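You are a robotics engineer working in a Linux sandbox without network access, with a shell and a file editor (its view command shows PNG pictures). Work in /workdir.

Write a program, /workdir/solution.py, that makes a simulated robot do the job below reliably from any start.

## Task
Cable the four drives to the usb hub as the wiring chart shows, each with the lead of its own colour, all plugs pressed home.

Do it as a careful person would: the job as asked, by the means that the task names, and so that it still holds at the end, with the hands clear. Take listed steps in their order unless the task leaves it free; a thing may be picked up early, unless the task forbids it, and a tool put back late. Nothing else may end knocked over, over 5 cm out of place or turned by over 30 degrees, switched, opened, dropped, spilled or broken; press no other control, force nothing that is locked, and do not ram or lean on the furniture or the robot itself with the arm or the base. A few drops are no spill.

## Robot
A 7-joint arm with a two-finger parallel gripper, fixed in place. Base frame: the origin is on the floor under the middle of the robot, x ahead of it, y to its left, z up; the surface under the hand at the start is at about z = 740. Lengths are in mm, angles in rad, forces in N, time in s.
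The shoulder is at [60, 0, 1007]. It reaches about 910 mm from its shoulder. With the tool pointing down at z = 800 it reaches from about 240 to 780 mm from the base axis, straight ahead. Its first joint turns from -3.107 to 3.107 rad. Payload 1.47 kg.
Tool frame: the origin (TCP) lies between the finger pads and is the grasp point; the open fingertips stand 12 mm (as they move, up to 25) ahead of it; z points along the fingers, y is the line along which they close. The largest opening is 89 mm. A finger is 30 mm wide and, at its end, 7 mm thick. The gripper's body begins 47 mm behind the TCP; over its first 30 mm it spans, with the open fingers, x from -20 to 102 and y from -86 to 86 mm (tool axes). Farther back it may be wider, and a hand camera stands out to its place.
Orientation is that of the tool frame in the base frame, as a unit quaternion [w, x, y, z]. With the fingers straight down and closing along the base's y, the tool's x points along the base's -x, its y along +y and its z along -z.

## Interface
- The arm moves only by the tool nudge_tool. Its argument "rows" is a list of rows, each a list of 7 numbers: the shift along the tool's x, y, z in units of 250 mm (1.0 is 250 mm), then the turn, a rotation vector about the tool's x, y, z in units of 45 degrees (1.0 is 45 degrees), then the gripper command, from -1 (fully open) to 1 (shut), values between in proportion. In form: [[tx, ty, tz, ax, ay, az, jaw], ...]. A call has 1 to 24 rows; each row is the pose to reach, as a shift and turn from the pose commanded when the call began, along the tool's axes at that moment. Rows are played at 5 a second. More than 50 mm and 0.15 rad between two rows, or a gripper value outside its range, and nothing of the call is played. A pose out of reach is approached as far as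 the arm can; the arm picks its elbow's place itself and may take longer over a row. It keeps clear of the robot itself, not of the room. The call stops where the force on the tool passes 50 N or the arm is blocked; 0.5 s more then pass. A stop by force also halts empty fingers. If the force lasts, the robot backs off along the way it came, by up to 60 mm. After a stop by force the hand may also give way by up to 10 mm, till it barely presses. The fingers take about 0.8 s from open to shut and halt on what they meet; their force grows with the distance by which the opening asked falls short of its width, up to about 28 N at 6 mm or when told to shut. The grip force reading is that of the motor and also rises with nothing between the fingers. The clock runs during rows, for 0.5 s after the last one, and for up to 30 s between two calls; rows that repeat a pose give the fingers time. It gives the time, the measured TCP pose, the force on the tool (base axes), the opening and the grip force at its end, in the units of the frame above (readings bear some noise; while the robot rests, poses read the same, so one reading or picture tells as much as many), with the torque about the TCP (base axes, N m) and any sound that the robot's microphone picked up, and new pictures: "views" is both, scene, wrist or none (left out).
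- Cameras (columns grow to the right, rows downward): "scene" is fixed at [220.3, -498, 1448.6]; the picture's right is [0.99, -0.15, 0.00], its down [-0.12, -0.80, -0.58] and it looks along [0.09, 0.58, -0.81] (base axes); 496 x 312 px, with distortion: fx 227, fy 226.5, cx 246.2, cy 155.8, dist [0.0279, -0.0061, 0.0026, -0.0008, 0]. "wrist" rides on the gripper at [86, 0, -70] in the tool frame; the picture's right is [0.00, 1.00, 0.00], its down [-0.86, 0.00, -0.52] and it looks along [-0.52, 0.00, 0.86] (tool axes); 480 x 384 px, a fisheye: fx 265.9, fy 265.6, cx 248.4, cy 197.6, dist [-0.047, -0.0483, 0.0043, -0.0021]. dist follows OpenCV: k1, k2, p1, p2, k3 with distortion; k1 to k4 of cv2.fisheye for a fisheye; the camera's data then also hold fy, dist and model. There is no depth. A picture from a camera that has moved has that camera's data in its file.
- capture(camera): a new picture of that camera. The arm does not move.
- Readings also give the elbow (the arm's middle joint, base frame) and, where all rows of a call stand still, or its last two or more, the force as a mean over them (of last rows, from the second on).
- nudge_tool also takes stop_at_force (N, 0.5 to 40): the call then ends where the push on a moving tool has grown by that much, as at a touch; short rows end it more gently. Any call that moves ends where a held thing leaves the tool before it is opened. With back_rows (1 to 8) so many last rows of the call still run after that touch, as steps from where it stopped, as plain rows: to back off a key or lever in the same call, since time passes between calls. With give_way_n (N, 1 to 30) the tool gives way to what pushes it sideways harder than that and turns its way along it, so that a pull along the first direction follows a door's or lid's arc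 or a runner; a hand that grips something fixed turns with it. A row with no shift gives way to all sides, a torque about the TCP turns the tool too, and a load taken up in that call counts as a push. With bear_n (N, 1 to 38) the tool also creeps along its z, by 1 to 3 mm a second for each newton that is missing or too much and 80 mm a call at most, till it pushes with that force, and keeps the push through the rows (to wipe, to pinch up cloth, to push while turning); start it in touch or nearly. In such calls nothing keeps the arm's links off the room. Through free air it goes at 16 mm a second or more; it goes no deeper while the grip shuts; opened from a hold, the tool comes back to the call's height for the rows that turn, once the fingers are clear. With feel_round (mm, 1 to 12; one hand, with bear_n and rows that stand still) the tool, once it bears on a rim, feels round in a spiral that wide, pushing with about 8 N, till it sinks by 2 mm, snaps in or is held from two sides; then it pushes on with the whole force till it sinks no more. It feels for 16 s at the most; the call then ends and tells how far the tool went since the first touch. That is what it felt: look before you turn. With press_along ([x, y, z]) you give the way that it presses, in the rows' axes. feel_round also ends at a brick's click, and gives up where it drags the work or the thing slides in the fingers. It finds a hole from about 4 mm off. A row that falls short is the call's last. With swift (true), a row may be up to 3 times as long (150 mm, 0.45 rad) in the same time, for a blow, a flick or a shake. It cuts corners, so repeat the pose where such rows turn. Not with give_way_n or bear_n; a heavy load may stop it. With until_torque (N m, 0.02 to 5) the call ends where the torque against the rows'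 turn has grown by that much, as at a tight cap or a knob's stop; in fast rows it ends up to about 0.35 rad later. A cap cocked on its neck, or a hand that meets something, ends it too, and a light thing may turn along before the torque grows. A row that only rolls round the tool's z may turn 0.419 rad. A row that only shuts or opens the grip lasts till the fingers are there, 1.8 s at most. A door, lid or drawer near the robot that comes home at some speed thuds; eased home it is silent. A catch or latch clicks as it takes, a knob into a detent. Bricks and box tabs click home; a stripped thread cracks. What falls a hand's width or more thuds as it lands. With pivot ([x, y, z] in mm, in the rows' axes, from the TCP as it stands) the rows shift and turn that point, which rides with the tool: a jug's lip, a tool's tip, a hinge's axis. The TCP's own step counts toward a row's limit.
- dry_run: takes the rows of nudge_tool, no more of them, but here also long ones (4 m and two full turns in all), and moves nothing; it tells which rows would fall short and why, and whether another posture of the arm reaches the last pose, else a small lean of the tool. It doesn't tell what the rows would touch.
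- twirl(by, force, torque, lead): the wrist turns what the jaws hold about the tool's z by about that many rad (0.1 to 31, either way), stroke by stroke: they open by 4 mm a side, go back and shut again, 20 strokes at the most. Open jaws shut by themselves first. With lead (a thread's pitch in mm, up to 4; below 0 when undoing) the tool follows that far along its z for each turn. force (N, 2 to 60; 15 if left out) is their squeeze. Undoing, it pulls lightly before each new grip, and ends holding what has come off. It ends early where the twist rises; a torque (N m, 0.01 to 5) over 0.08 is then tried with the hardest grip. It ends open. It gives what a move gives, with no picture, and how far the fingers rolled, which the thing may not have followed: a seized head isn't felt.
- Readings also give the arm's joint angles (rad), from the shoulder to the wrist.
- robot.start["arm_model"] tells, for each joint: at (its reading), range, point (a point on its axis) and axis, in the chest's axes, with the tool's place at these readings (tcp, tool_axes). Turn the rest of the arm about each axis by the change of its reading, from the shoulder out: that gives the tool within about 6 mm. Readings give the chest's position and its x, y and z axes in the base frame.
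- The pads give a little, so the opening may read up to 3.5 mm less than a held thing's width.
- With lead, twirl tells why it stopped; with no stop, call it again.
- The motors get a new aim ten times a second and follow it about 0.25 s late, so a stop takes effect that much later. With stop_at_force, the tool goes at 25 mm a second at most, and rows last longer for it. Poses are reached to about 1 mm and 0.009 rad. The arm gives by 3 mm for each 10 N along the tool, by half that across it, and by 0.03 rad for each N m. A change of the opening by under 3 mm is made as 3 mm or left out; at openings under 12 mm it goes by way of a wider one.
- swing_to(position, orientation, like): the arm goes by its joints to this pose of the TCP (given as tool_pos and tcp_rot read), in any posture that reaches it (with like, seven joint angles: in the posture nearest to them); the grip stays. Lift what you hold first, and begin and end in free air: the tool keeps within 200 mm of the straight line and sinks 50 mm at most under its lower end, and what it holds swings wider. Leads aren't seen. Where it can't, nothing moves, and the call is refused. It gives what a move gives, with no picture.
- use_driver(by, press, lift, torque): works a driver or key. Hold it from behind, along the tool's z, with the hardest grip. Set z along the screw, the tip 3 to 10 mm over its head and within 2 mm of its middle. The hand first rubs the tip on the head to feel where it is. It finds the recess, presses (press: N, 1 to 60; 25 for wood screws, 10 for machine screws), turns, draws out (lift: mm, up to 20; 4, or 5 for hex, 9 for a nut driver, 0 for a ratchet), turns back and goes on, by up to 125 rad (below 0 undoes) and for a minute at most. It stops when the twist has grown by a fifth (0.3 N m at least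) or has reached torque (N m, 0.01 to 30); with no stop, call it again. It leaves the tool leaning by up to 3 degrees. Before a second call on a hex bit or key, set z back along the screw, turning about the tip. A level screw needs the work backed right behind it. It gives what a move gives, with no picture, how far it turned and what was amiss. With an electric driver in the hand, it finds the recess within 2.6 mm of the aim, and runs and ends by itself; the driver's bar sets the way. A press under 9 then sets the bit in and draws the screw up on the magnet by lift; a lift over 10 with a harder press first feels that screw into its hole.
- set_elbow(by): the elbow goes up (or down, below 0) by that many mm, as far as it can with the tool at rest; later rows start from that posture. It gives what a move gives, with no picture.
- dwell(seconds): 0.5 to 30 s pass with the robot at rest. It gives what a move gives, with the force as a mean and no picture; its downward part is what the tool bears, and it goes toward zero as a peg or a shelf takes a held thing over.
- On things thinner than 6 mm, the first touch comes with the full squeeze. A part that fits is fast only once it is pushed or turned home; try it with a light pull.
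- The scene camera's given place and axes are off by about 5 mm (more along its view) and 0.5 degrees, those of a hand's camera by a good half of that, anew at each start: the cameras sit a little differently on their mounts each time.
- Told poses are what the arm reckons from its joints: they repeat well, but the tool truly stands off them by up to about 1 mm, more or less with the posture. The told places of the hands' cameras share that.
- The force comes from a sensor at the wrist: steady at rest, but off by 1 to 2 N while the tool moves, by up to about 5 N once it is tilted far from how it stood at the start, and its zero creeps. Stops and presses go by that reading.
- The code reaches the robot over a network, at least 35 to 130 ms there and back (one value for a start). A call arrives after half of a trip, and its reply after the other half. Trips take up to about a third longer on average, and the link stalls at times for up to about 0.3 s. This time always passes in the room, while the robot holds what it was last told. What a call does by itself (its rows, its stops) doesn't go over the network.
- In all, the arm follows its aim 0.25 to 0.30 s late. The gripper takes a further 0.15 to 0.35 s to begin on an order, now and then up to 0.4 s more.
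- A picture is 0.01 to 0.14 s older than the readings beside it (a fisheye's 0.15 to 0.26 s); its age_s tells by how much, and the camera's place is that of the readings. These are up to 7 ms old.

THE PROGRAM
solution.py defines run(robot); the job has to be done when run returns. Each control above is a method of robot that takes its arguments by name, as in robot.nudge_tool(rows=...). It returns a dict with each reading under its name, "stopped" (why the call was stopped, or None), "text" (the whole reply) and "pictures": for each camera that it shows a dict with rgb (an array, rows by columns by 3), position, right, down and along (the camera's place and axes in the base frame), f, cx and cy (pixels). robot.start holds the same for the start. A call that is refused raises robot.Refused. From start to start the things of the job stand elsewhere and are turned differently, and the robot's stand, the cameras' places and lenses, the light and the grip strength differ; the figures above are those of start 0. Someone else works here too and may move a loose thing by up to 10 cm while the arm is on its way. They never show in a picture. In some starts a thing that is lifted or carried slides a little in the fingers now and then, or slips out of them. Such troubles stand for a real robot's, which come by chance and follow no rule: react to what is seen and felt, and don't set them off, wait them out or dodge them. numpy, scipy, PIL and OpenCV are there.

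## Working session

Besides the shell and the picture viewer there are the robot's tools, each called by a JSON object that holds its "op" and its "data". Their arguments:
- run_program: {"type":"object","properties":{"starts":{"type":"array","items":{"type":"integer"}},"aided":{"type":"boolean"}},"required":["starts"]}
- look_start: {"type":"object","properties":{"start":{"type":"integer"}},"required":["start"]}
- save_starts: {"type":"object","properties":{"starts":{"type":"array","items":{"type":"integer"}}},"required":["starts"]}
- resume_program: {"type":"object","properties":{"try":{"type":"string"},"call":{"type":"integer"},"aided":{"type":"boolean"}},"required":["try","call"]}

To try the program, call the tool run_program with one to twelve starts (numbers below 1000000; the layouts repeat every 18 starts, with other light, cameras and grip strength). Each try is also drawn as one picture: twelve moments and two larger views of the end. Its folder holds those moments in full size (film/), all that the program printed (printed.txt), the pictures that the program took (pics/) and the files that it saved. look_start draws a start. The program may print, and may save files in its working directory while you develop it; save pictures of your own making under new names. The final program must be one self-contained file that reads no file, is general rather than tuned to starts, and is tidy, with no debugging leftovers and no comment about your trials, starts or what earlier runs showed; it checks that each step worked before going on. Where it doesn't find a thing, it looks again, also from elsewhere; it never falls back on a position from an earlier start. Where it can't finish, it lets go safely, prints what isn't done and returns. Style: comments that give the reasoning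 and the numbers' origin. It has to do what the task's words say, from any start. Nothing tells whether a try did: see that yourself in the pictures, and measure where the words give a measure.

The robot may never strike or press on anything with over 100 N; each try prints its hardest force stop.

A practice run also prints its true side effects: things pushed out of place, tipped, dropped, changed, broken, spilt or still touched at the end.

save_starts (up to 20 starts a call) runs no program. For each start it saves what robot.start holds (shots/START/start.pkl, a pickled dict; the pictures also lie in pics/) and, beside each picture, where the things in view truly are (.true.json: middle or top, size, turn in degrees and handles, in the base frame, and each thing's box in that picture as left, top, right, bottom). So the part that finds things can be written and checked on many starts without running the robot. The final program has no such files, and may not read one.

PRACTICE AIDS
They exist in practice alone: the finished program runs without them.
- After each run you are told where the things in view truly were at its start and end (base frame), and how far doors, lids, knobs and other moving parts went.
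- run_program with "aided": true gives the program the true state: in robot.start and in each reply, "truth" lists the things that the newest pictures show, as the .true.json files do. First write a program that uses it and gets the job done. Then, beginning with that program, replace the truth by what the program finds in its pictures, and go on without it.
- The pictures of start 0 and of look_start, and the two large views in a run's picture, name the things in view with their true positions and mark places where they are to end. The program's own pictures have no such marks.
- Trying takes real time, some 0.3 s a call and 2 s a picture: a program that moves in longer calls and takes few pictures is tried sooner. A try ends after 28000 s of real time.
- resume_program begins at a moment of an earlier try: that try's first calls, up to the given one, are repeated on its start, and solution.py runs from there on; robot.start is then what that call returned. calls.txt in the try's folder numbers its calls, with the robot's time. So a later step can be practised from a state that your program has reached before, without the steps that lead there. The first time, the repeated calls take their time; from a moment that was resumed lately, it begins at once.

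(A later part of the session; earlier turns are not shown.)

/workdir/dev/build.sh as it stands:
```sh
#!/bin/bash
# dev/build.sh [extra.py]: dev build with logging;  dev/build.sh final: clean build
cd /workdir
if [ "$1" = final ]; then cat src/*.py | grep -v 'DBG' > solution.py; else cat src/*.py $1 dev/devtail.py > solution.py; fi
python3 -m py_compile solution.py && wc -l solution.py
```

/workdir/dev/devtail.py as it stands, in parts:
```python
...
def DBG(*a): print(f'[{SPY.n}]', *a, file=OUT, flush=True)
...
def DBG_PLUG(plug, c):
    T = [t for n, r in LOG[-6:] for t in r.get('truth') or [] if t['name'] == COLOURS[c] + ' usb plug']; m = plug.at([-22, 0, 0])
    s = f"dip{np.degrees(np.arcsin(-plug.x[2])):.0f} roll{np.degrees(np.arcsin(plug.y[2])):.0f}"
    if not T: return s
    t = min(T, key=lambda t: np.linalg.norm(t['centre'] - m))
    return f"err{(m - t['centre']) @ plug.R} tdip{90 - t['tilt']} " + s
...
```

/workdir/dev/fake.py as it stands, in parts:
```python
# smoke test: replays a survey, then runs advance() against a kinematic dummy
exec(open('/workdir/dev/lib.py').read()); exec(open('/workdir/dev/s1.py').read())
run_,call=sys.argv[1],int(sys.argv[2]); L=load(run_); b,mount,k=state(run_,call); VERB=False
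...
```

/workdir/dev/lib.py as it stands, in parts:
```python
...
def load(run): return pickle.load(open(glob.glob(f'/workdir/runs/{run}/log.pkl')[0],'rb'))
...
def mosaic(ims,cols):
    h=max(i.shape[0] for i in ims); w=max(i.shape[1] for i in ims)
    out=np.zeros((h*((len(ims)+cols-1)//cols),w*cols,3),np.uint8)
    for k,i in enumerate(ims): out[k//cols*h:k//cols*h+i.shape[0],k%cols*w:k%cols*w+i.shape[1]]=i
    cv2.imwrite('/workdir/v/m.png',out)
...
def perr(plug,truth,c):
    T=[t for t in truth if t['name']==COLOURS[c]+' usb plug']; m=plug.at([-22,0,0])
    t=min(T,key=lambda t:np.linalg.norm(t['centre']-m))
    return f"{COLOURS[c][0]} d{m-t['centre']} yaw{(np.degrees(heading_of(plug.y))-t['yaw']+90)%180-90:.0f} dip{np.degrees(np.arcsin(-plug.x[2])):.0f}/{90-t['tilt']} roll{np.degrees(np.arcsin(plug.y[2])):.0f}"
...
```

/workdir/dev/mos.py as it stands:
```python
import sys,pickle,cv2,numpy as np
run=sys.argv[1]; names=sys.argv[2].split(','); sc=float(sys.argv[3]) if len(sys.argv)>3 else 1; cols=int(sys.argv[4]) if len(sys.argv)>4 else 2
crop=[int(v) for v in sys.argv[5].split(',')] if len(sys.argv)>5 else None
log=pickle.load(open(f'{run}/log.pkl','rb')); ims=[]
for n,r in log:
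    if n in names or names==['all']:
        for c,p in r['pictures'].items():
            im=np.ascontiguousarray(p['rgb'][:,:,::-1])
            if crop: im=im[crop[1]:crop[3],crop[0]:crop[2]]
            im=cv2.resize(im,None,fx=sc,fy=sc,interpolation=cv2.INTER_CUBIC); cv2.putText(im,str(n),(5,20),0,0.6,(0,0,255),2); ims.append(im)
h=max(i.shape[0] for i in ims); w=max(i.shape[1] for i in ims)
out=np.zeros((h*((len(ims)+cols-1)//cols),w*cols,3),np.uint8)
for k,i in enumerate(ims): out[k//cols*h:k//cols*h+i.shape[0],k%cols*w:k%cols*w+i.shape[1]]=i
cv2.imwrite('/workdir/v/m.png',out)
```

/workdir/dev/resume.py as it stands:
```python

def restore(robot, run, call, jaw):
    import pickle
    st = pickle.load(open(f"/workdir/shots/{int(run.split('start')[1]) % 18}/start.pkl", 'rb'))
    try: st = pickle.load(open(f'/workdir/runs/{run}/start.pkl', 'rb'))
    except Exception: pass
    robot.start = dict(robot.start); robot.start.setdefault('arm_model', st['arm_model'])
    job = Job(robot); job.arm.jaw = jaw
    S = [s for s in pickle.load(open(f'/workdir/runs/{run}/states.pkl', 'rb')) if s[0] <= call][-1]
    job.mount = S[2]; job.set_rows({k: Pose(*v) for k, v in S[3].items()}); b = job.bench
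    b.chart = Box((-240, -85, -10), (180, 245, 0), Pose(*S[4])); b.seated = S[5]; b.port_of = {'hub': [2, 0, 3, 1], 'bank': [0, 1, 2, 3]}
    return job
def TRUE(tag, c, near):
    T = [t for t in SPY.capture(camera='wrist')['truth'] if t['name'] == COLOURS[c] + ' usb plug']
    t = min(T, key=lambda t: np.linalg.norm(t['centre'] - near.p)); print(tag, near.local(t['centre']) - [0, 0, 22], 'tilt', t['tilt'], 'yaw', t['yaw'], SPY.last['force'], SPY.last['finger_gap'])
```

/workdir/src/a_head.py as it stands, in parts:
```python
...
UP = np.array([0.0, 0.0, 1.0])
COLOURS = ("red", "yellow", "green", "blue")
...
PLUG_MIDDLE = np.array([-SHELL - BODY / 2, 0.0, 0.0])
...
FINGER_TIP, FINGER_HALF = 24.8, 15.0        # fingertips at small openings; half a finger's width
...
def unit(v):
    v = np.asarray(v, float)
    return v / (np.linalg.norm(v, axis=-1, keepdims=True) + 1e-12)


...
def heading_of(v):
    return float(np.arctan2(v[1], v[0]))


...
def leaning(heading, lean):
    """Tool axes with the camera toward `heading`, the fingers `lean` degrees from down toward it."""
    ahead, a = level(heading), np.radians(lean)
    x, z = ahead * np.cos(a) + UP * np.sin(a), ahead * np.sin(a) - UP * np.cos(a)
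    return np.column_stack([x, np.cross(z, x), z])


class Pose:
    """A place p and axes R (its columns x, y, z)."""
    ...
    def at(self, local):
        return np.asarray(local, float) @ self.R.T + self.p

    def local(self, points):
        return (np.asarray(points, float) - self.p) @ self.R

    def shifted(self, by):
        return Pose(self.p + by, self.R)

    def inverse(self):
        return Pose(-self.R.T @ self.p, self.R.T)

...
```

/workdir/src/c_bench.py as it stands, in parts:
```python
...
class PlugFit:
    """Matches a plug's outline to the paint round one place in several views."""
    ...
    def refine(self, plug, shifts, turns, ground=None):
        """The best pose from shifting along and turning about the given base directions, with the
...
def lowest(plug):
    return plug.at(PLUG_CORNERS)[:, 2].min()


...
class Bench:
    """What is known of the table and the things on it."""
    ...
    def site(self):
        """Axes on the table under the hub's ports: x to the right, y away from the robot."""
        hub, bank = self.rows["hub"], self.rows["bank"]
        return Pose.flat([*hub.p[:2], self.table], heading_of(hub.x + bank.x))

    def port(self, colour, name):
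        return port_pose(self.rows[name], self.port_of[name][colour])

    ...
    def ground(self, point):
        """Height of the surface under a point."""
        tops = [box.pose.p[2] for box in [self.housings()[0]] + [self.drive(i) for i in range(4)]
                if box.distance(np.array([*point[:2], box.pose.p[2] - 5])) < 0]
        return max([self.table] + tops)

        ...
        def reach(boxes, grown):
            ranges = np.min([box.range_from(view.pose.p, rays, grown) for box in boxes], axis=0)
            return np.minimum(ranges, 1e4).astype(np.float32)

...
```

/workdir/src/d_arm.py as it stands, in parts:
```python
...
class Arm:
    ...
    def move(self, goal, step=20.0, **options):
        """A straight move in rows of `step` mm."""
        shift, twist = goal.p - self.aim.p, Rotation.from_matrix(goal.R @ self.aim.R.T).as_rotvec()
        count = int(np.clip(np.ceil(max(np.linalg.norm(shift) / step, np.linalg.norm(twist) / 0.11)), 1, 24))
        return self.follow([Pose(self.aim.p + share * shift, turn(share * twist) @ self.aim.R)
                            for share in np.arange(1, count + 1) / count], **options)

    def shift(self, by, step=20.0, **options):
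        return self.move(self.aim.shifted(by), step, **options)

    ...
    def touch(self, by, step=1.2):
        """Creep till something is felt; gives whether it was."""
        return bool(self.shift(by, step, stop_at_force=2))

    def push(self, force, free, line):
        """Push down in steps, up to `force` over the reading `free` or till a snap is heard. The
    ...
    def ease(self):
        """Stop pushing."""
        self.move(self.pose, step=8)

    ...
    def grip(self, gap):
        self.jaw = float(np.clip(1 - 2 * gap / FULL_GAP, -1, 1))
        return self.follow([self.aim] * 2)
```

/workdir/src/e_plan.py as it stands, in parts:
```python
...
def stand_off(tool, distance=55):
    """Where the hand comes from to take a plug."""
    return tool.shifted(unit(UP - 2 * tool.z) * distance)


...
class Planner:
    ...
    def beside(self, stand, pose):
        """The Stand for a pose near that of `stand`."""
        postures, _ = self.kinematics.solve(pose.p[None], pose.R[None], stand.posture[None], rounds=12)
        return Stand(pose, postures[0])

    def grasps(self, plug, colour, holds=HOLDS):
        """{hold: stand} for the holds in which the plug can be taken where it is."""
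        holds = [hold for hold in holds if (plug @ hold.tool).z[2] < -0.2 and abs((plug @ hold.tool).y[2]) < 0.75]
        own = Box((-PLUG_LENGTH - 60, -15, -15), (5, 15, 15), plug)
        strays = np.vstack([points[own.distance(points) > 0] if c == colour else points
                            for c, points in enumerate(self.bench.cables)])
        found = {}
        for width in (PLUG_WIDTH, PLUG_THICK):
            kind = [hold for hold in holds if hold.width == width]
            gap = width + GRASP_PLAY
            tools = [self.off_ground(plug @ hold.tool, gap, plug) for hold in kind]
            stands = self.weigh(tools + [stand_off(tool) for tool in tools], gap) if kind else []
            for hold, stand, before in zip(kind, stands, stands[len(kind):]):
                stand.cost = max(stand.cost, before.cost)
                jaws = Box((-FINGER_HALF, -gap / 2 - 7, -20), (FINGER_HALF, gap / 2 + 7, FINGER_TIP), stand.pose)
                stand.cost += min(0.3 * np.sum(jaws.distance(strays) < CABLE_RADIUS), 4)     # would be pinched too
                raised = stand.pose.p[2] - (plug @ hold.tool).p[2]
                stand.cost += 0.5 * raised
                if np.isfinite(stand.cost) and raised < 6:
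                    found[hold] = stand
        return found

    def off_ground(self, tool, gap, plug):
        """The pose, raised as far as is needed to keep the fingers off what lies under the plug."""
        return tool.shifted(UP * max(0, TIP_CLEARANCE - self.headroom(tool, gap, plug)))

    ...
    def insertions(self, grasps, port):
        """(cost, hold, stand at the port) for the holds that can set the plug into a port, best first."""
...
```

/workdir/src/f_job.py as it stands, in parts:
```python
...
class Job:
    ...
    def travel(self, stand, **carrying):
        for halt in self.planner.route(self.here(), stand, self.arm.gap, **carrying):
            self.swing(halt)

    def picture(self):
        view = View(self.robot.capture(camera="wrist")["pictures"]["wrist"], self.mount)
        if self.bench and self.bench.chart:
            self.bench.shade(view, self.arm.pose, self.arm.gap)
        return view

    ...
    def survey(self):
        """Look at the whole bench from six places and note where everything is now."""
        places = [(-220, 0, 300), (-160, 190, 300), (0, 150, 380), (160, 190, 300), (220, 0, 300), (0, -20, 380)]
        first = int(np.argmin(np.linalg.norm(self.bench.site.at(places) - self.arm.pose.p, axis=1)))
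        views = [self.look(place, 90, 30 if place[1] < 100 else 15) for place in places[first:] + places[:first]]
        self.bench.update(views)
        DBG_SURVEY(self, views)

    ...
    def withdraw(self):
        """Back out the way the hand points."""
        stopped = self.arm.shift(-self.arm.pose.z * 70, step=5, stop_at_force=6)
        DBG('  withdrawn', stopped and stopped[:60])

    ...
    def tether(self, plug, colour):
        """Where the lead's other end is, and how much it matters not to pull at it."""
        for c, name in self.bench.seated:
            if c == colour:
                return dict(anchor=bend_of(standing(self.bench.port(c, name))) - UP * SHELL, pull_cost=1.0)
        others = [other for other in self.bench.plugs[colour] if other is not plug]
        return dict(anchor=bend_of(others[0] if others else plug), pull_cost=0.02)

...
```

View /workdir/v/m.png

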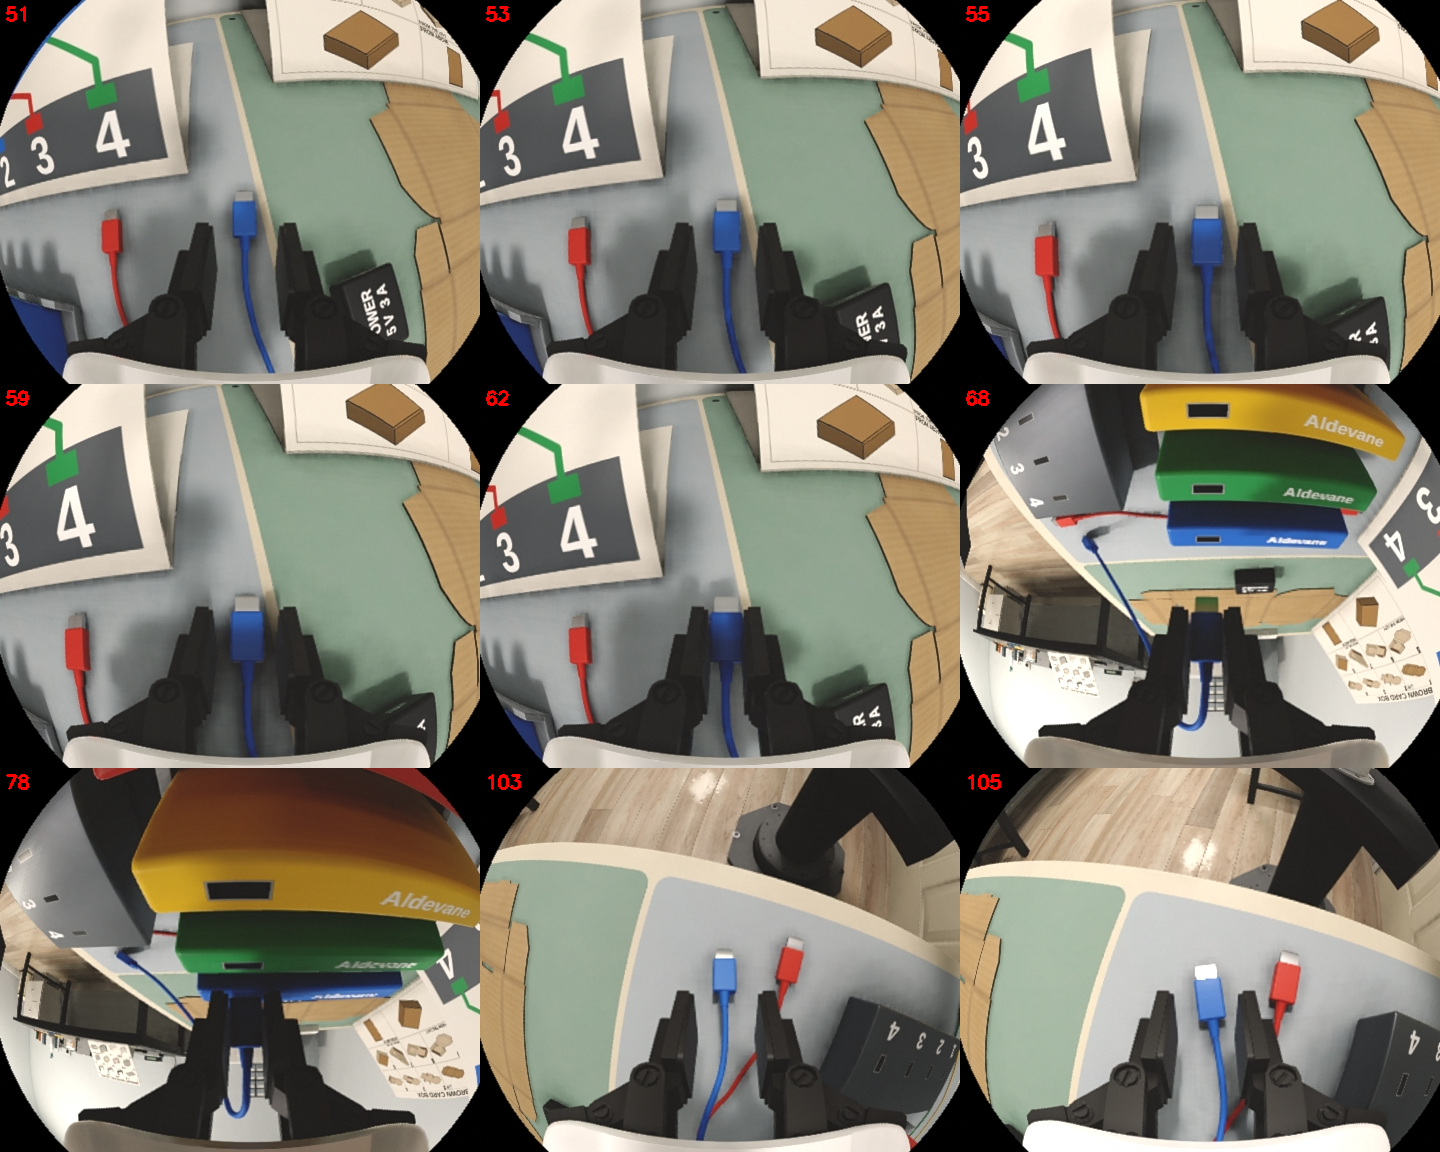

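```bash
cd /workdir && grep -l feel_round dev/*.py; python3 - <<'E'
import pickle,glob,cv2,numpy as np
for run in sorted(glob.glob('runs/015_start*')):
    L=pickle.load(open(run+'/log.pkl','rb'))
    tr={l.split()[0]:l.split()[1] for l in open(run+'/trace.txt')}
    for (a,ra),(b,rb) in zip(L,L[1:]):
        if int(b)==int(a)+1:
            g=[cv2.cvtColor(r['pictures']['wrist']['rgb'],cv2.COLOR_RGB2GRAY) for r in (ra,rb)]
            m=np.zeros_like(g[0]); m[30:200,100:380]=1
            p=cv2.goodFeaturesToTrack(g[0],50,0.05,8,mask=m); q,s,_=cv2.calcOpticalFlowPyrLK(g[0],g[1],p,None)
            print(run,a,tr.get(str(int(a)-1)),np.median(q-p,axis=0).round(2),np.round(np.subtract(rb['pictures']['wrist']['position'],ra['pictures']['wrist']['position']),1),ra['pictures']['wrist'].get('age_s'))
E
for s in 1 2 5; do echo == $s; grep -E "gripped|port seen|peck|pushed|pressed|TROUBLE|choices" runs/015_start$s/dbg.txt | cut -c1-170; done
```

```text
dev/e3.py
runs/015_start3 105 nudge [[0.17 0.73]] [0.1 0.2 0.3] 0.198
runs/015_start3 132 swing [[-0.07  0.04]] [ 0.   0.  -0.1] 0.178
== 1
[47] choices [(0.3, 'bb', 265, H(55,ahead,0)), (0.4, 'bh', 265, H(55,ahead,0)), (1.3, 'yb', 230, H(55,ahead,0)), (2.1, 'yb', -122, H(30,ahead,0)), (2.3, 'yh', -122, H(40,
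[63]   gripped 16.1 [ 0.4 -0.2  0.7] [-0.3 -0.1  0.1] [-0.7 -0.   0.3]
[71]   port seen 0.93 [-0.9 -1.1  0. ] held err[-0.8  0.1 -1. ] tdip89 dip90 roll-0
[77]   peck (0, 0) touch [-0.4  0.2 -2.1] sink 2.8 [-1.  -3.  11.4] False lever 0.4
[79]   pushed 7.1 [-1.1 -2.7 11.8] True err[-0.6  0.4 -0.4] tdip90 dip90 roll-0
[100] choices [(-4.3, 'bh', -39, H(55,ahead,0)), (1.3, 'yb', 230, H(48,ahead,0)), (2.3, 'yh', -121, H(40,ahead,0)), (2.9, 'yb', -121, H(40,ahead,0)), (3.2, 'gb', -112, No
[117]   gripped 16.1 [-0.7 -0.6  0.6] [0.3 0.5 0. ] [-1.2 -0.  -0.3]
[124]   port seen 0.85 [-2.3  1.2  0. ] held err[-0.5 -0.2  0.1] tdip90 dip90 roll0
[132]   peck (0, 0) touch [ 0.1 -0.4  0. ] sink 3.0 [-0.2 -1.7 12. ] False lever -3.5
[135]   pushed 4.9 [ 0.5 -4.7 21.9] False err[-0.2  0.3 -0.2] tdip87 dip89 roll1
[143]   pressed [ 0.4 -0.1 21.3] [ 0.4 -0.1 21.3] [0.3 0.  0.2] False
[145] TROUBLE the blue plug did not snap home
[166] choices [(-4.2, 'bh', -2, H(55,ahead,3)), (3.2, 'gb', -111, None), (4.9, 'rb', -110, H(30,behind,0)), (5.5, 'rh', -110, H(15,behind,0)), (7.8, 'yh', -118, H(40,ahea
[181]   gripped 9.3 [0.5 0.3 0.5] [0.  1.1 0.1] [-0.1 -0.   0.6]
[189]   port seen 0.83 [-1.2  1.4  0. ] held err[-0.9 -1.  -0.2] tdip81 dip90 roll0
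[194]   peck (0, 0) touch [ 0.3  0.2 -0. ] sink 1.8 [-0.1 -3.5 11.9] False lever -0.4
[197]   pushed 2.2 [ 0.7 -8.7 23.7] False err[-0.9 -1.1 -0.4] tdip79 dip89 roll-1
[205]   peck (2.5, 0) touch [-0.7  0.   0.4] sink 0.2 [ 2.9 -5.6 13.5] False lever -0.2
[211]   peck (-2.5, 0) touch [ 0.7 -0.  -0.5] sink 1.6 [ 4.  -4.2 12.5] False lever -2.3
[214]   pushed 1.9 [ 4.8 -8.7 22.7] False err[-0.6 -0.9  1. ] tdip79 dip89 roll-1
[223]   peck (0, 2.5) touch [0.3 0.4 0.2] sink 1.6 [ 0.3 -3.3 11.4] False lever -1.0
[225]   pushed 1.7 [ 1.8 -9.  21. ] False err[-0.4 -1.4  0.2] tdip80 dip89 roll-1
[233]   peck (0, -2.5) touch [ 0.3 -0.4  0.2] sink 0.1 [ 2.8 -5.2 13.6] False lever 1.1
[239]   peck (5, 0) touch [0.  0.4 0.1] sink 0.1 [ 2.8 -5.6 13.8] False lever 0.7
[247]   peck (-5, 0) touch [-0.   0.8  0.1] sink 0.1 [ 3.1 -5.1 13.5] False lever -3.5
[248] TROUBLE the blue plug did not enter its port
== 2
[47] choices [(0.6, 'bb', 243, H(55,ahead,0)), (0.6, 'bh', 243, H(55,ahead,0)), (0.9, 'yb', -98, H(40,ahead,0)), (1.3, 'yb', 254, H(40,ahead,0)), (1.5, 'yh', -98, H(40,ah
[66]   gripped 16.1 [-0.2  0.3  0.2] [-1.7  0.2  0.3] [ 0.  0. -0.]
[74]   port seen 0.86 [-1.8  0.   0. ] held err[-1.4 -0.2 -0.4] tdip89 dip90 roll0
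[81]   peck (0, 0) touch [ 0.6 -0.4  0.6] sink 2.6 [ 2.4 -2.1 10.6] False lever -7.5
[84]   pushed 9.5 [ 1.1 -2.3 14.4] True err[-0.5  0.1  0.3] tdip88 dip89 roll-0
[103] choices [(-4.0, 'bh', -34, H(60,ahead,0)), (0.9, 'yb', -98, H(40,ahead,0)), (1.3, 'yb', 254, H(40,ahead,0)), (1.5, 'yh', -98, H(40,ahead,0)), (2.0, 'yh', 254, H(40,
[120]   gripped 5.9 [-0.2 -0.3  0.5] [ 1.8 -0.2  0.7] [-0.8  0.   0. ]
[121] TROUBLE the fingers are 6 mm apart, so they hold no plug
[143] choices [(-3.2, 'bh', -47, H(40,ahead,0)), (0.9, 'yb', -98, H(40,ahead,0)), (1.3, 'yb', 254, H(40,ahead,0)), (1.5, 'yh', -98, H(40,ahead,0)), (2.0, 'yh', 254, H(40,
[158]   gripped 16.1 [ 0.7 -0.   0.5] [0.7 0.4 0.8] [-0.4  0.   0.4]
[164]   port seen 0.69 [-0.9 -0.3  0. ] held err[-0.8  0.8 -0.1] tdip88 dip90 roll0
[171]   peck (0, 0) touch [2.6 2.9 0.5] sink 1.1 [-2.2 -2.8 13.1] False lever 6.6
[173]   pushed 0.9 [-3.1 -3.3 21.4] False err[-0.3  0.4  0.5] tdip89 dip88 roll-1
[181]   peck (2.5, 0) touch [1.8 2.3 0.1] sink 0.9 [ 0.1 -6.4 17.3] False lever 1.1
[183]   pushed 0.9 [-0.6 -7.  24.1] False err[ 0.2 -0.1  0. ] tdip87 dip89 roll-0
[191]   peck (-2.5, 0) touch [3.9 3.7 0.6] sink 1.4 [-3.4 -6.6 15.5] False lever 8.3
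[193]   pushed 1.8 [-3.2 -9.  24.5] False err[ 0.5 -0.4  0.7] tdip88 dip88 roll-1
[200]   peck (0, 2.5) touch [ 1.6  2.1 -0.4] sink 0.8 [-0.6 -5.  14.8] False lever 5.2
[202]   pushed 1.0 [-1.  -7.9 26. ] False err[ 0.6 -0.2  0.3] tdip87 dip89 roll-0
[210]   peck (0, -2.5) touch [ 3.5  3.2 -0.3] sink 1.2 [-1.6 -5.7 15.8] False lever 2.4
[212]   pushed 1.7 [-1.9 -7.6 24.7] False err[1.1 0.6 1. ] tdip85 dip88 roll-1
[220]   peck (5, 0) touch [ 0.9  0.3 -1. ] sink 0.4 [ 1.6 -3.7 15.9] False lever 3.8
[228]   peck (-5, 0) touch [4.7 3.5 0.6] sink 2.6 [-2.1 -5.  12.6] False lever 9.3
[230]   pushed 3.2 [-3.3 -7.3 22.8] False err[1.8 0.1 0.9] tdip82 dip88 roll-1
[239]   pressed [-0.8 -0.1 21. ] [-0.8 -0.1 21. ] [ 0.1 -0.1 -0.1] False
[241] TROUBLE the blue plug did not snap home
== 5
[46] choices [(0.2, 'bh', 286, H(55,ahead,0)), (0.3, 'bb', 286, H(55,ahead,0)), (0.5, 'yb', -128, H(55,ahead,0)), (1.0, 'yh', -128, H(55,ahead,0)), (1.5, 'bb', -60, H(55,
[65]   gripped 15.9 [0.3 0.3 0.4] [ 0.4 -0.2  1.3] [-0.4  0.  -0.1]
[74]   port seen 0.87 [1.2 0.3 0. ] held err[-0.8  0.3  0.2] tdip90 dip90 roll-0
[81]   peck (0, 0) touch [ 0.  -0.3 -0. ] sink 3.7 [ 1.6 -0.9 12.9] False lever 3.7
[84]   pushed 8.6 [-0.2 -0.4 13. ] True err[-0.8  0.   0.8] tdip87 dip89 roll-0
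[104] choices [(-4.8, 'bb', -63, H(55,ahead,0)), (0.5, 'yb', -128, H(55,ahead,0)), (1.0, 'yh', -128, H(55,ahead,0)), (1.5, 'yb', 225, H(48,ahead,0)), (2.4, 'gb', -117, H(
[117]   gripped 16.3 [ 0.4 -0.2  0. ] [-0.2 -0.2  0.2] [-0.4  0.  -0. ]
[123]   port seen 0.92 [-0.7  0.8  0. ] held err[-5.1 -0.3  0.1] tdip84 dip90 roll-0
[131]   peck (0, 0) touch [0.7 0.2 4.3] sink 2.8 [-1.4 -1.2 11. ] False lever -4.8
[134]   pushed 9.5 [-0.3 -0.4 13.5] True err[-4.3  0.2  1.7] tdip90 dip89 roll1
[155] choices [(0.5, 'yb', -129, H(55,ahead,0)), (1.0, 'yh', -129, H(55,ahead,0)), (1.6, 'yb', 225, H(48,ahead,0)), (2.5, 'gb', -117, H(30,ahead,0)), (3.8, 'rb', -116, H(
[170]   gripped 15.9 [ 0.2 -0.1  0.4] [-0.6  0.   0.2] [-0.3  0.   0.2]
[177]   port seen 0.98 [0.5 0.8 0. ] held err[-1.  -0.5 -0.9] tdip89 dip90 roll-0
[182]   peck (0, 0) touch [-0.3  0.   0.2] sink 2.8 [ 0.4 -0.9 10.9] False lever 9.0
[185]   pushed 8.7 [ 0.1 -0.4 15.7] True err[-0.8  0.1  0.1] tdip90 dip89 roll-1
[206] choices [(-4.4, 'yh', 228, H(30,ahead,0)), (3.3, 'gb', -117, None), (3.8, 'rb', -115, H(15,behind,0)), (5.8, 'rh', -115, H(15,behind,0)), (11.7, 'gh', -117, H(30,ah
[219]   gripped 15.9 [0.1 0.  0.3] [ 0.  -0.1 -0.1] [-0.  -0.   0.3]
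[228]   port seen 0.85 [2.4 0.3 0. ] held err[-0.6 -0.3 -0.6] tdip87 dip90 roll-0
[233]   peck (0, 0) touch [ 0.4  0.4 -0.2] sink 3.5 [ 0.  -0.9 11.8] False lever 2.9
[235]   pushed 4.9 [ 0.  -2.9 20.6] False err[-0.4  0.2 -0.3] tdip84 dip89 roll-0
[244]   pressed [ 0.4  0.4 21.4] [ 0.4  0.4 21.4] [0.4 0.  0.4] False
[246] TROUBLE the yellow plug did not snap home
[266] choices [(-4.7, 'yh', 31, H(48,ahead,0)), (3.3, 'gb', -117, None), (3.8, 'rb', -116, H(15,behind,0)), (5.9, 'rh', -116, H(15,behind,0)), (11.8, 'gh', -117, H(30,ahe
[275] TROUBLE the hand met something over the yellow plug
```

```bash
cd /workdir && awk '$1>=129 && $1<=146' runs/015_start1/trace.txt | sed -E 's/ q=\[[^]]*\]//' | cut -c1-170; cat dev/e3.py; python3 - <<'E'
exec(open('/workdir/dev/lib.py').read())
ims=[]
for run,a,b,c in (('015_start1',124,146,'blue'),('015_start5',228,247,'yellow')):
    for n,r in load(run):
        if a<=int(n)<=b:
            im=np.ascontiguousarray(r['pictures']['wrist']['rgb'][:,:,::-1]); cv2.putText(im,n,(5,20),0,.6,(0,0,255),2); ims.append(im)
            print(n,[(t['centre'],t['tilt']) for t in r['truth'] if t['name']==c+' usb plug'])
mosaic(ims,4)
E
```

```text
129 nudge t=150.4 p=[266.7, 478.1, 827.5] F=[-0.1, 0.2, 0.4] T=[-0.05, -0.02, 0.04] gap=16.1  stopped in row 5: the force on the tool changed by as much as was aske
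130 nudge t=151.6 p=[266.6, 479.1, 825.9] F=[-0.8, -1.2, 5.5] T=[-0.01, 0.04, 0.06] gap=16.1  
131 nudge t=153.0 p=[266.9, 479.1, 824.8] F=[-1.6, -1.3, 10.4] T=[0.07, 0.22, 0.12] gap=16.1  
132 nudge t=153.8 p=[267.0, 479.1, 824.5] F=[-1.5, -0.6, 11.9] T=[0.12, 0.27, 0.11] gap=16.1  
133 nudge t=155.1 p=[267.1, 479.2, 823.2] F=[-2.1, -1.3, 16.8] T=[0.18, 0.31, 0.1] gap=16.1  
134 nudge t=156.3 p=[267.3, 479.2, 822.6] F=[-3.2, -3.2, 21.8] T=[0.2, 0.45, 0.11] gap=16.1  
136 nudge t=157.3 p=[267.4, 479.2, 822.6] F=[0.9, -0.6, 0.1] T=[-0.08, -0.04, 0.03] gap=16.1  
137 nudge t=158.8 p=[266.6, 479.8, 822.4] F=[-0.1, 0.6, 0.1] T=[-0.08, -0.03, 0.04] gap=18.9  
138 nudge t=160.4 p=[251.6, 493.4, 831.3] F=[0.1, 0.3, -0.2] T=[-0.04, 0.0, 0.05] gap=18.9  
139 nudge t=161.6 p=[251.8, 494.3, 851.0] F=[-0.2, 0.7, -2.5] T=[-0.11, 0.01, 0.08] gap=18.9  
140 nudge t=162.4 p=[252.0, 493.2, 851.4] F=[-0.3, 0.6, -2.4] T=[-0.1, -0.02, 0.06] gap=18.9  
141 nudge t=163.7 p=[252.1, 493.2, 851.4] F=[-0.1, 0.7, 0.1] T=[-0.1, -0.03, 0.05] gap=8.1  
143 nudge t=166.6 p=[252.3, 493.0, 838.8] F=[0.1, 0.5, 0.3] T=[-0.08, -0.01, 0.06] gap=8.1  
144 nudge t=167.4 p=[252.2, 492.9, 842.0] F=[0.1, 0.6, 0.0] T=[-0.09, -0.01, 0.06] gap=8.1  
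145 nudge t=168.6 p=[252.3, 492.8, 841.9] F=[0.0, 0.8, 0.0] T=[-0.11, -0.02, 0.06] gap=18.9  
def run(robot):
    a=Arm(robot); K=Kin(robot.start)
    def sw(p,R):
        q,e=K.best(np.array(p,float),R); a.swing(p,R,q); a.say('sw')
    def tr(r):
        for t in r['truth']:
            if t['name'] in('blue usb plug',): print('   ',t['name'],t['centre'],t['yaw'],t['tilt'],t['foot_top_z'])
    sw([520,-150,950],tilted(0,0)); a.grip(30)
    th=np.radians(55); h=np.radians(-5); R=tilted(h,th); d=np.array([np.cos(h),np.sin(h),0])
    c=np.array([665,-157,744.5]); A=np.array([-15,0,24.8])
    p=c-8*d-Z*4.1-R@A
    a.go(p+[0,0,120],R); a.go(p+[0,0,15],R,stop_at_force=5); a.go(p,R,step=4,stop_at_force=3); a.say('down'); a.shot('pre')
    a.grip(0,2); a.say('grip')
    tip=a.R.T@(c+22*d-a.p); print('tip',tip)
    a.shot('grip')
    a.go(a.p+[-80,0,130],step=15); tr(a.shot('lift'))
    R=tilted(np.radians(-94),th-np.pi/2); port=np.array([376.4,81,788])
    a.go(port+[0,-60,80]-R@tip,R,step=15,turn=.08); a.say('over'); a.shot('sc','scene')
    a.go(port+[0,0,20]-R@tip,R,step=15)
    a.go(port+[0,0,3]-R@tip,R,step=15); a.say('over'); tr(a.shot('over'));print(a.p+a.R@tip)
    r=a.go(port+[0,0,-12]-R@tip,R,step=1,stop_at_force=4); a.say('touch'); print(a.p+a.R@tip); tr(a.shot('touch'))
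    r=a.take(robot.nudge_tool(rows=[[0,0,0,0,0,0,1]]*5,bear_n=15,feel_round=3,press_along=[float(v) for v in a.R.T@-Z])); print(r['text']);print(a.p+a.R@tip); tr(a.shot('feel'))
    a.grip(26,2); a.go(a.p-a.R[:,2]*80,step=10); tr(a.shot('rel'))
    a.go([440,0,980],tilted(-1.5,0)); tr(a.shot('top')); a.shot('sc','scene')
124 [([251.0, 496.0, 845.0], 0), ([392.0, 508.0, 843.0], 0)]
135 [([251.0, 496.0, 806.0], 3), ([392.0, 508.0, 843.0], 0)]
142 [([223.0, 522.0, 808.0], 25), ([392.0, 508.0, 843.0], 0)]
146 [([227.0, 525.0, 807.0], 35), ([392.0, 508.0, 843.0], 0)]
228 [([332.0, 431.0, 843.0], 0), ([220.0, 387.0, 845.0], 3)]
235 [([332.0, 431.0, 843.0], 0), ([220.0, 388.0, 805.0], 6)]
243 [([332.0, 431.0, 843.0], 0), ([223.0, 375.0, 813.0], 10)]
247 [([332.0, 431.0, 843.0], 0), ([220.0, 371.0, 819.0], 37)]
```

View /workdir/v/m.png

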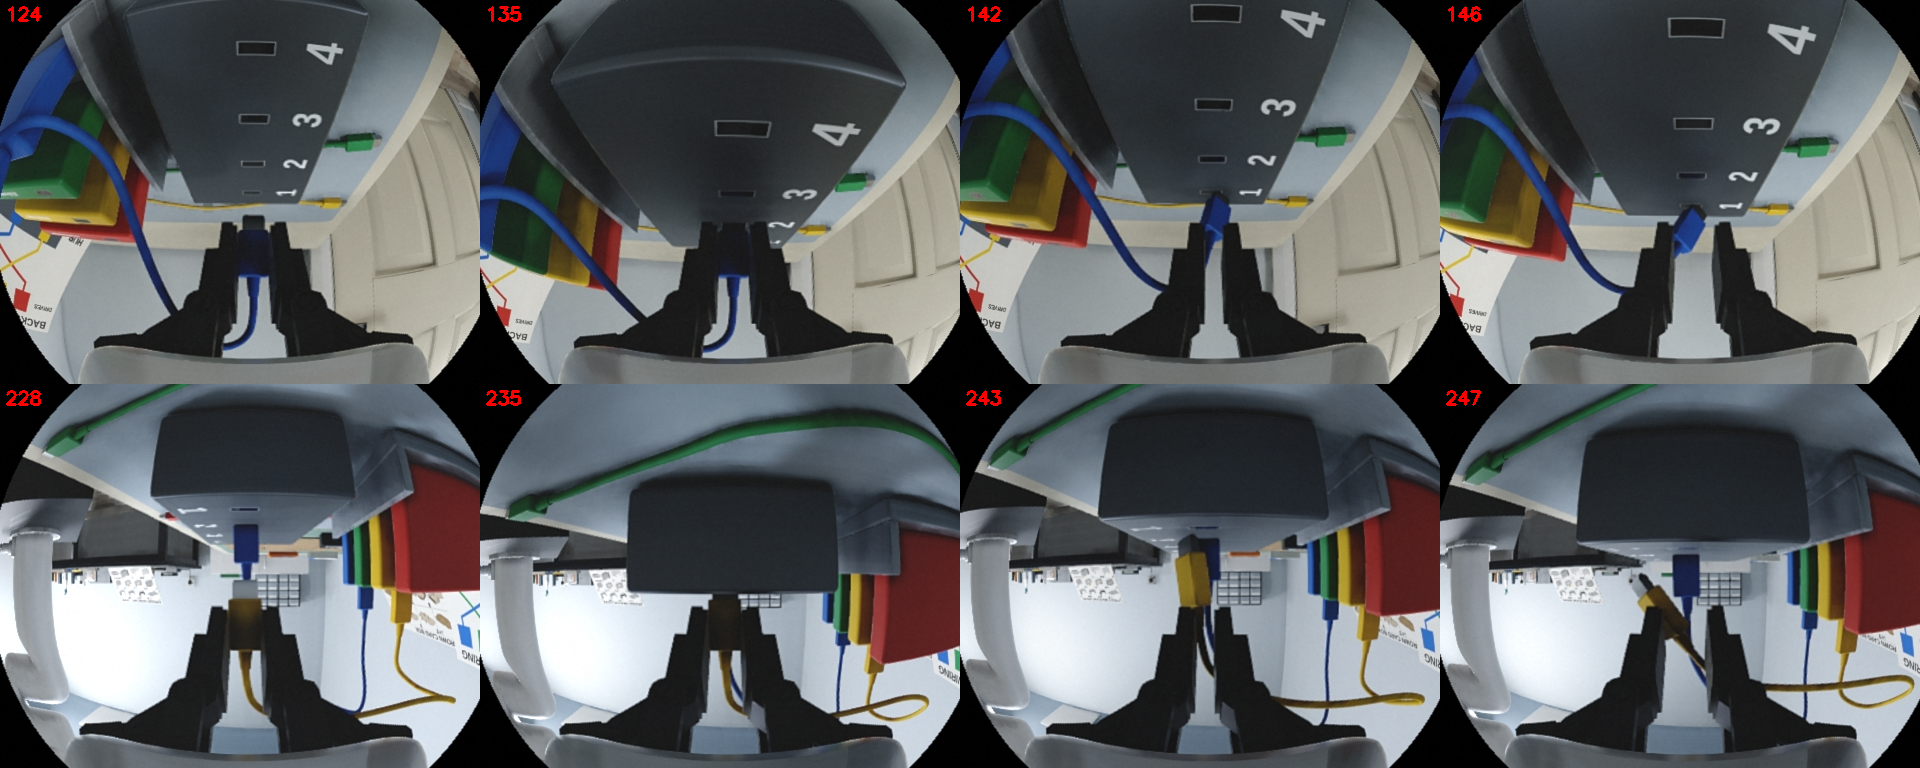

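```bash
cd /workdir && python3 - <<'E'
import glob,re
for f in sorted(glob.glob('runs/*/trace.txt')):
    L=open(f).read().splitlines(); out=[]
    for i,l in enumerate(L):
        if 'snap' in l or 'click' in l:
            out.append([(eval(re.search(r'F=(\[[^]]*\])',x).group(1))[2], eval(re.search(r'p=(\[[^]]*\])',x).group(1))[2]) for x in L[i-2:i+1]])
    if out: print(f.split('/')[1],[' '.join(f'{F:.0f}@{z-o[-1][1]:.1f}' for F,z in o) for o in out])
E
python3 dev/mos.py runs/015_start2 119,122 2 2 140,130,360,384
```

```text
012_start17 ['19@5.2 23@4.2 2@0.0']
012_start4 ['12@3.8 15@2.9 10@0.0', '12@4.1 12@1.7 13@0.0']
013_start4 ['11@6.4 20@5.1 18@0.0']
015_start1 ['8@5.1 11@4.3 12@0.0']
015_start2 ['11@6.9 16@4.8 15@0.0']
015_start3 ['10@7.3 14@5.5 15@0.0']
015_start5 ['14@4.9 20@3.8 14@0.0', '15@6.7 18@4.7 18@0.0', '11@5.9 16@5.2 16@0.0']
015_start6 ['10@4.2 11@3.6 11@0.0', '8@5.2 12@4.4 12@0.0']
015_start8 ['27@3.6 34@3.1 36@0.0', '15@4.6 20@4.5 20@0.0', '8@4.1 18@3.9 18@0.0']
```

View /workdir/v/m.png

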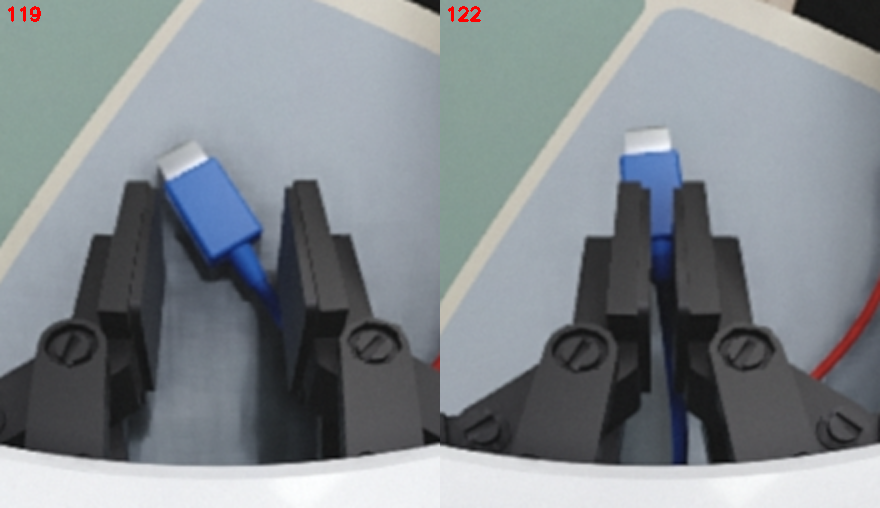

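```bash
cd /workdir && cp -r src src_v1 && grep -E "SURVEY|choices" runs/015_start8/dbg.txt | head -2 | cut -c1-150; cat > dev/x.py <<'E'
ORDER=[0,0,0,0]
class Neck:
    def __init__(s, lean, depth=3.8, m=1.5):
        s.lean, s.camera_ahead, s.roll, s.width = lean, True, 0, 6.0
        R = leaning(0, lean); corner = np.array([-34 - m - (4.5 + depth) / np.tan(np.radians(lean)), 0, -depth])
        s.tool = Pose(corner - R @ [-15, 0, FINGER_TIP], R); s.plug = s.tool.inverse()
    def __repr__(s): return f'N{s.lean}'
def tplug(c, near):
    T = [t for t in SPY.capture(camera='wrist')['truth'] if t['name'] == COLOURS[c] + ' usb plug']
    t = min(T, key=lambda t: np.linalg.norm(t['centre'] - near.p)); return f"c{near.local(t['centre']) + [22,0,0]} tilt{t['tilt']} yaw{(t['yaw']-np.degrees(heading_of(near.y))+90)%180-90:.0f}"
Bench.resting = lambda self, plug: lowest(plug) < self.ground(plug.p) + 12
def run(robot):
    job = restore(robot, '015_start8', 50, -1); a = job.arm; b = job.bench; P = job.planner
    for c, name, far in ((3, 'bank', 1), (3, 'hub', 0), (1, 'bank', -1), (1, 'hub', 0)):
        job.survey()
        plug = max(b.plugs[c], key=lambda p: far * b.site.local(p.p)[1])
        G = P.grasps(plug, c, [Neck(l, 3.8 if far else 6) for l in ((45, 50, 55) if far else (45, 50))]); port = b.port(c, name)
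        _, hold, stand = P.insertions(G, port)[0]; DBG(hold)
        a.grip(30); job.travel(P.beside(G[hold], stand_off(G[hold].pose)))
        for d in (30, 12, 0, 0):
            v = job.picture(); plug, ov = PlugFit([v], c, plug.at(PLUG_MIDDLE)).refine(plug, np.eye(3)[:2], UP)
            DBG('  close', np.round(ov, 2).tolist(), DBG_PLUG(plug, c))
            tool = P.off_ground(plug @ hold.tool, 30, plug); a.move(stand_off(tool, d), step=8)
        a.reach(tool); DBG('pre', tplug(c, plug)); a.grip(0); held = hold.plug; DBG('gap', a.gap, tplug(c, a.pose @ held))
        b.cables[c] = np.zeros((0, 3)); a.shift(unit(2 * UP - tool.z) * 30, step=10); DBG('lift', tplug(c, a.pose @ held))
        tool = stand.pose; job.travel(P.beside(stand, tool.shifted(UP * 35)), hold=hold, **job.tether(plug, c))
        DBG('hover', a.gap, tplug(c, a.pose @ held)); a.snapped = False
        for off in (0, 2.5, -2.5, 5, -5):
            aim = tool.shifted(port.x * off); a.move(aim.shifted(UP * 7), step=5, stop_at_force=10); a.reach(aim.shifted(UP * 3.5))
            free = a.force; a.touch(-UP * 12); t = a.pose.p; DBG('touch', off, (t - aim.p) @ port.R, tplug(c, a.pose @ held))
            a.push(12, free, t); DBG(' 12', t[2] - a.pose.p[2], (a.force - free) @ port.R, a.gap, tplug(c, a.pose @ held), a.snapped)
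            if t[2] - a.pose.p[2] > 1.5:
                for F in (22, 32, 42):
                    if not a.snapped: a.push(F, free, t); DBG('', F, t[2] - a.pose.p[2], (a.force - free) @ port.R, a.gap, tplug(c, a.pose @ held), a.snapped)
                if a.snapped:
                    a.snapped = False; a.push(42, free, t); DBG(' full', t[2] - a.pose.p[2], (a.force - free) @ port.R, a.gap, tplug(c, a.pose @ held)); a.snapped = True
            a.ease()
            if a.snapped: break
        a.grip(20); job.withdraw()
E
cat dev/resume.py dev/x.py > /tmp/x.py; dev/build.sh /tmp/x.py
```

```text
[48] SURVEY t 59.0 hub [299.3 441.1 788.3] -45.4 bank [405.4 542.9 830.3] []
[48] choices [(0.2, 'bh', 251, H(55,ahead,0)), (0.3, 'bb', 251, H(55,ahead,0)), (1.2, 'yh', -98, H(30,ahead,0)), (1.2, 'yh', 247, H(40,ahead,0)), (1.6
1441 solution.py
```

{"op": "resume_program", "data": {"try": "015_start8", "call": 48, "aided": true}}

```text
start 8: the program ran to its end; ended at 74 s after 15 calls; force stops 0; side effects: none; picture: runs/016_start8/film.png
truly, at the start (base frame, mm): red usb lead middle [444.0, 393.0, 743.0]; red usb plug middle [320.0, 299.0, 744.0], turned -48.0 degrees; red usb plug middle [551.0, 505.0, 744.0], turned -48.0 degrees; yellow usb lead middle [191.0, 653.0, 743.0]; yellow usb plug middle [68.0, 557.0, 744.0], turned -57.0 degrees; yellow usb plug middle [327.0, 728.0, 744.0], turned -57.0 degrees; green usb lead middle [252.0, 609.0, 743.0]; green usb plug middle [152.0, 489.0, 744.0], turned -45.0 degrees; green usb plug middle [369.0, 710.0, 744.0], turned -45.0 degrees; blue usb lead middle [511.0, 331.0, 743.0]; blue usb plug middle [374.0, 257.0, 744.0], turned -57.0 degrees; blue usb plug middle [634.0, 426.0, 744.0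], turned -57.0 degrees; usb hub middle [299.0, 441.0, 764.0], turned -45.0 degrees; drive bank middle [405.0, 544.0, 785.0], turned -45.0 degrees; power pack middle [615.0, 332.0, 753.0], turned 49.0 degrees; brown card box left front ear middle [549.0, 157.0, 741.0], turned to -0.0 degrees (shut 90.0, open 0.0)
truly, at the end (base frame, mm): red usb lead middle [444.0, 393.0, 743.0]; red usb plug middle [320.0, 299.0, 744.0], turned -48.0 degrees; red usb plug middle [551.0, 505.0, 744.0], turned -48.0 degrees; yellow usb lead middle [191.0, 653.0, 743.0]; yellow usb plug middle [68.0, 557.0, 744.0], turned -57.0 degrees; yellow usb plug middle [327.0, 728.0, 744.0], turned -57.0 degrees; green usb lead middle [252.0, 609.0, 743.0]; green usb plug middle [152.0, 489.0, 744.0], turned -45.0 degrees; green usb plug middle [369.0, 710.0, 744.0], turned -45.0 degrees; blue usb lead middle [511.0, 331.0, 743.0]; blue usb plug middle [374.0, 257.0, 744.0], turned -57.0 degrees; blue usb plug middle [634.0, 426.0, 744.0], turned -57.0 degrees; drive bank middle [405.0, 544.0, 785.0], turned -45.0 degrees; power pack middle [615.0, 332.0, 753.0], turned 49.0 degrees; usb hub middle [299.0, 441.0, 764.0], turned -45.0 degrees; brown card box left side middle [618.0, 227.0, 741.0], turned to 0.0 degrees (shut 90.0, open 0.0)
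truly, parts that move: brown card box left front ear turns from 90 (shut) to 0 (open) degrees: -0 at the start, -0 to -0 on the way, -0 at the end; brown card box left side turns from 90 (shut) to 0 (open) degrees: 0 at the start, 0 to 0 on the way, 0 at the end
CRASH
real 12 cpu 4
```

```bash
cd /workdir && grep -vE " row | route|^\[[0-9]+\]     [rg] " runs/016*/dbg.txt | cut -c1-150
```

```text
[15] SURVEY t 74.4 hub [299.1 441.6 788.3] -45.2 bank [405.  543.5 830.3] []
[15]     y [-182.  226.    4.] h78 err[-0.4 -1.2  0.8] tdip0 dip-0 roll0 | [-246.  -78.    4.] h-102 err[-0.5 -1.7  0.8] tdip0 dip-0 roll0
[15]     b [183. -72.   4.] h-101 err[-0.7 -1.3  0.8] tdip0 dip-0 roll0 | [248. 230.   4.] h76 err[-1.4 -1.1  0.8] tdip0 dip-0 roll0
[15] Traceback (most recent call last):
  File "solution.py", line 1438, in run
    try: _run(SPY)
         ~~~~^^^^^
  File "solution.py", line 1380, in run
    _, hold, stand = P.insertions(G, port)[0]; DBG(hold)
                     ~~~~~~~~~~~~~~~~~~~~~^^^
IndexError: list index out of range
```

```bash
cd /workdir && sed -i 's/for width in (PLUG_WIDTH, PLUG_THICK):/for width in {hold.width for hold in holds}:/' src/e_plan.py && dev/build.sh /tmp/x.py
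```

```text
1441 solution.py
```

{"op": "resume_program", "data": {"try": "015_start8", "call": 48, "aided": true}}

```text
start 8: the program ran to its end; ended at 144 s after 79 calls; force stops 0; side effects: none; picture: runs/017_start8/film.png
truly, at the start (base frame, mm): red usb lead middle [444.0, 393.0, 743.0]; red usb plug middle [320.0, 299.0, 744.0], turned -48.0 degrees; red usb plug middle [551.0, 505.0, 744.0], turned -48.0 degrees; yellow usb lead middle [191.0, 653.0, 743.0]; yellow usb plug middle [68.0, 557.0, 744.0], turned -57.0 degrees; yellow usb plug middle [327.0, 728.0, 744.0], turned -57.0 degrees; green usb lead middle [252.0, 609.0, 743.0]; green usb plug middle [152.0, 489.0, 744.0], turned -45.0 degrees; green usb plug middle [369.0, 710.0, 744.0], turned -45.0 degrees; blue usb lead middle [511.0, 331.0, 743.0]; blue usb plug middle [374.0, 257.0, 744.0], turned -57.0 degrees; blue usb plug middle [634.0, 426.0, 744.0], turned -57.0 degrees; usb hub middle [299.0, 441.0, 764.0], turned -45.0 degrees; drive bank middle [405.0, 544.0, 785.0], turned -45.0 degrees; power pack middle [615.0, 332.0, 753.0], turned 49.0 degrees; brown card box left front ear middle [549.0, 157.0, 741.0], turned to -0.0 degrees (shut 90.0, open 0.0)
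truly, at the end (base frame, mm): red usb lead middle [444.0, 393.0, 743.0]; red usb plug middle [320.0, 299.0, 744.0], turned -48.0 degrees; red usb plug middle [551.0, 505.0, 744.0], turned -48.0 degrees; yellow usb lead middle [191.0, 653.0, 743.0]; yellow usb plug middle [68.0, 557.0, 744.0], turned -57.0 degrees; yellow usb plug middle [327.0, 728.0, 744.0], turned -57.0 degrees; green usb lead middle [252.0, 609.0, 743.0]; green usb plug middle [152.0, 489.0, 744.0], turned -45.0 degrees; green usb plug middle [369.0, 710.0, 744.0], turned -45.0 degrees; blue usb lead middle [453.0, 396.0, 854.0]; blue usb plug middle [408.0, 317.0, 754.0], turned -44.0 degrees; blue usb plug middle [427.0, 477.0, 843.0], turned 46.0 degrees; drive bank middle [405.0, 544.0, 785.0], turned -45.0 degrees; usb hub middle [299.0, 441.0, 764.0], turned -45.0 degrees; wiring chart middle [548.0, 741.0, 873.0], turned -46.0 degrees
truly, parts that move: brown card box left front ear turns from 90 (shut) to 0 (open) degrees: -0 at the start, -0 to -0 on the way, -0 at the end; brown card box left side turns from 90 (shut) to 0 (open) degrees: 0 at the start, 0 to 0 on the way, 0 at the end; brown card box left back ear turns from 90 (shut) to 0 (open) degrees: 0 at the start, 0 to 0 on the way, 0 at the end; brown card box left lid wing turns from 90 (shut) to 0 (open) degrees: 0 at the start, 0 to 0 on the way, 0 at the end
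CRASH
real 87 cpu 10
```

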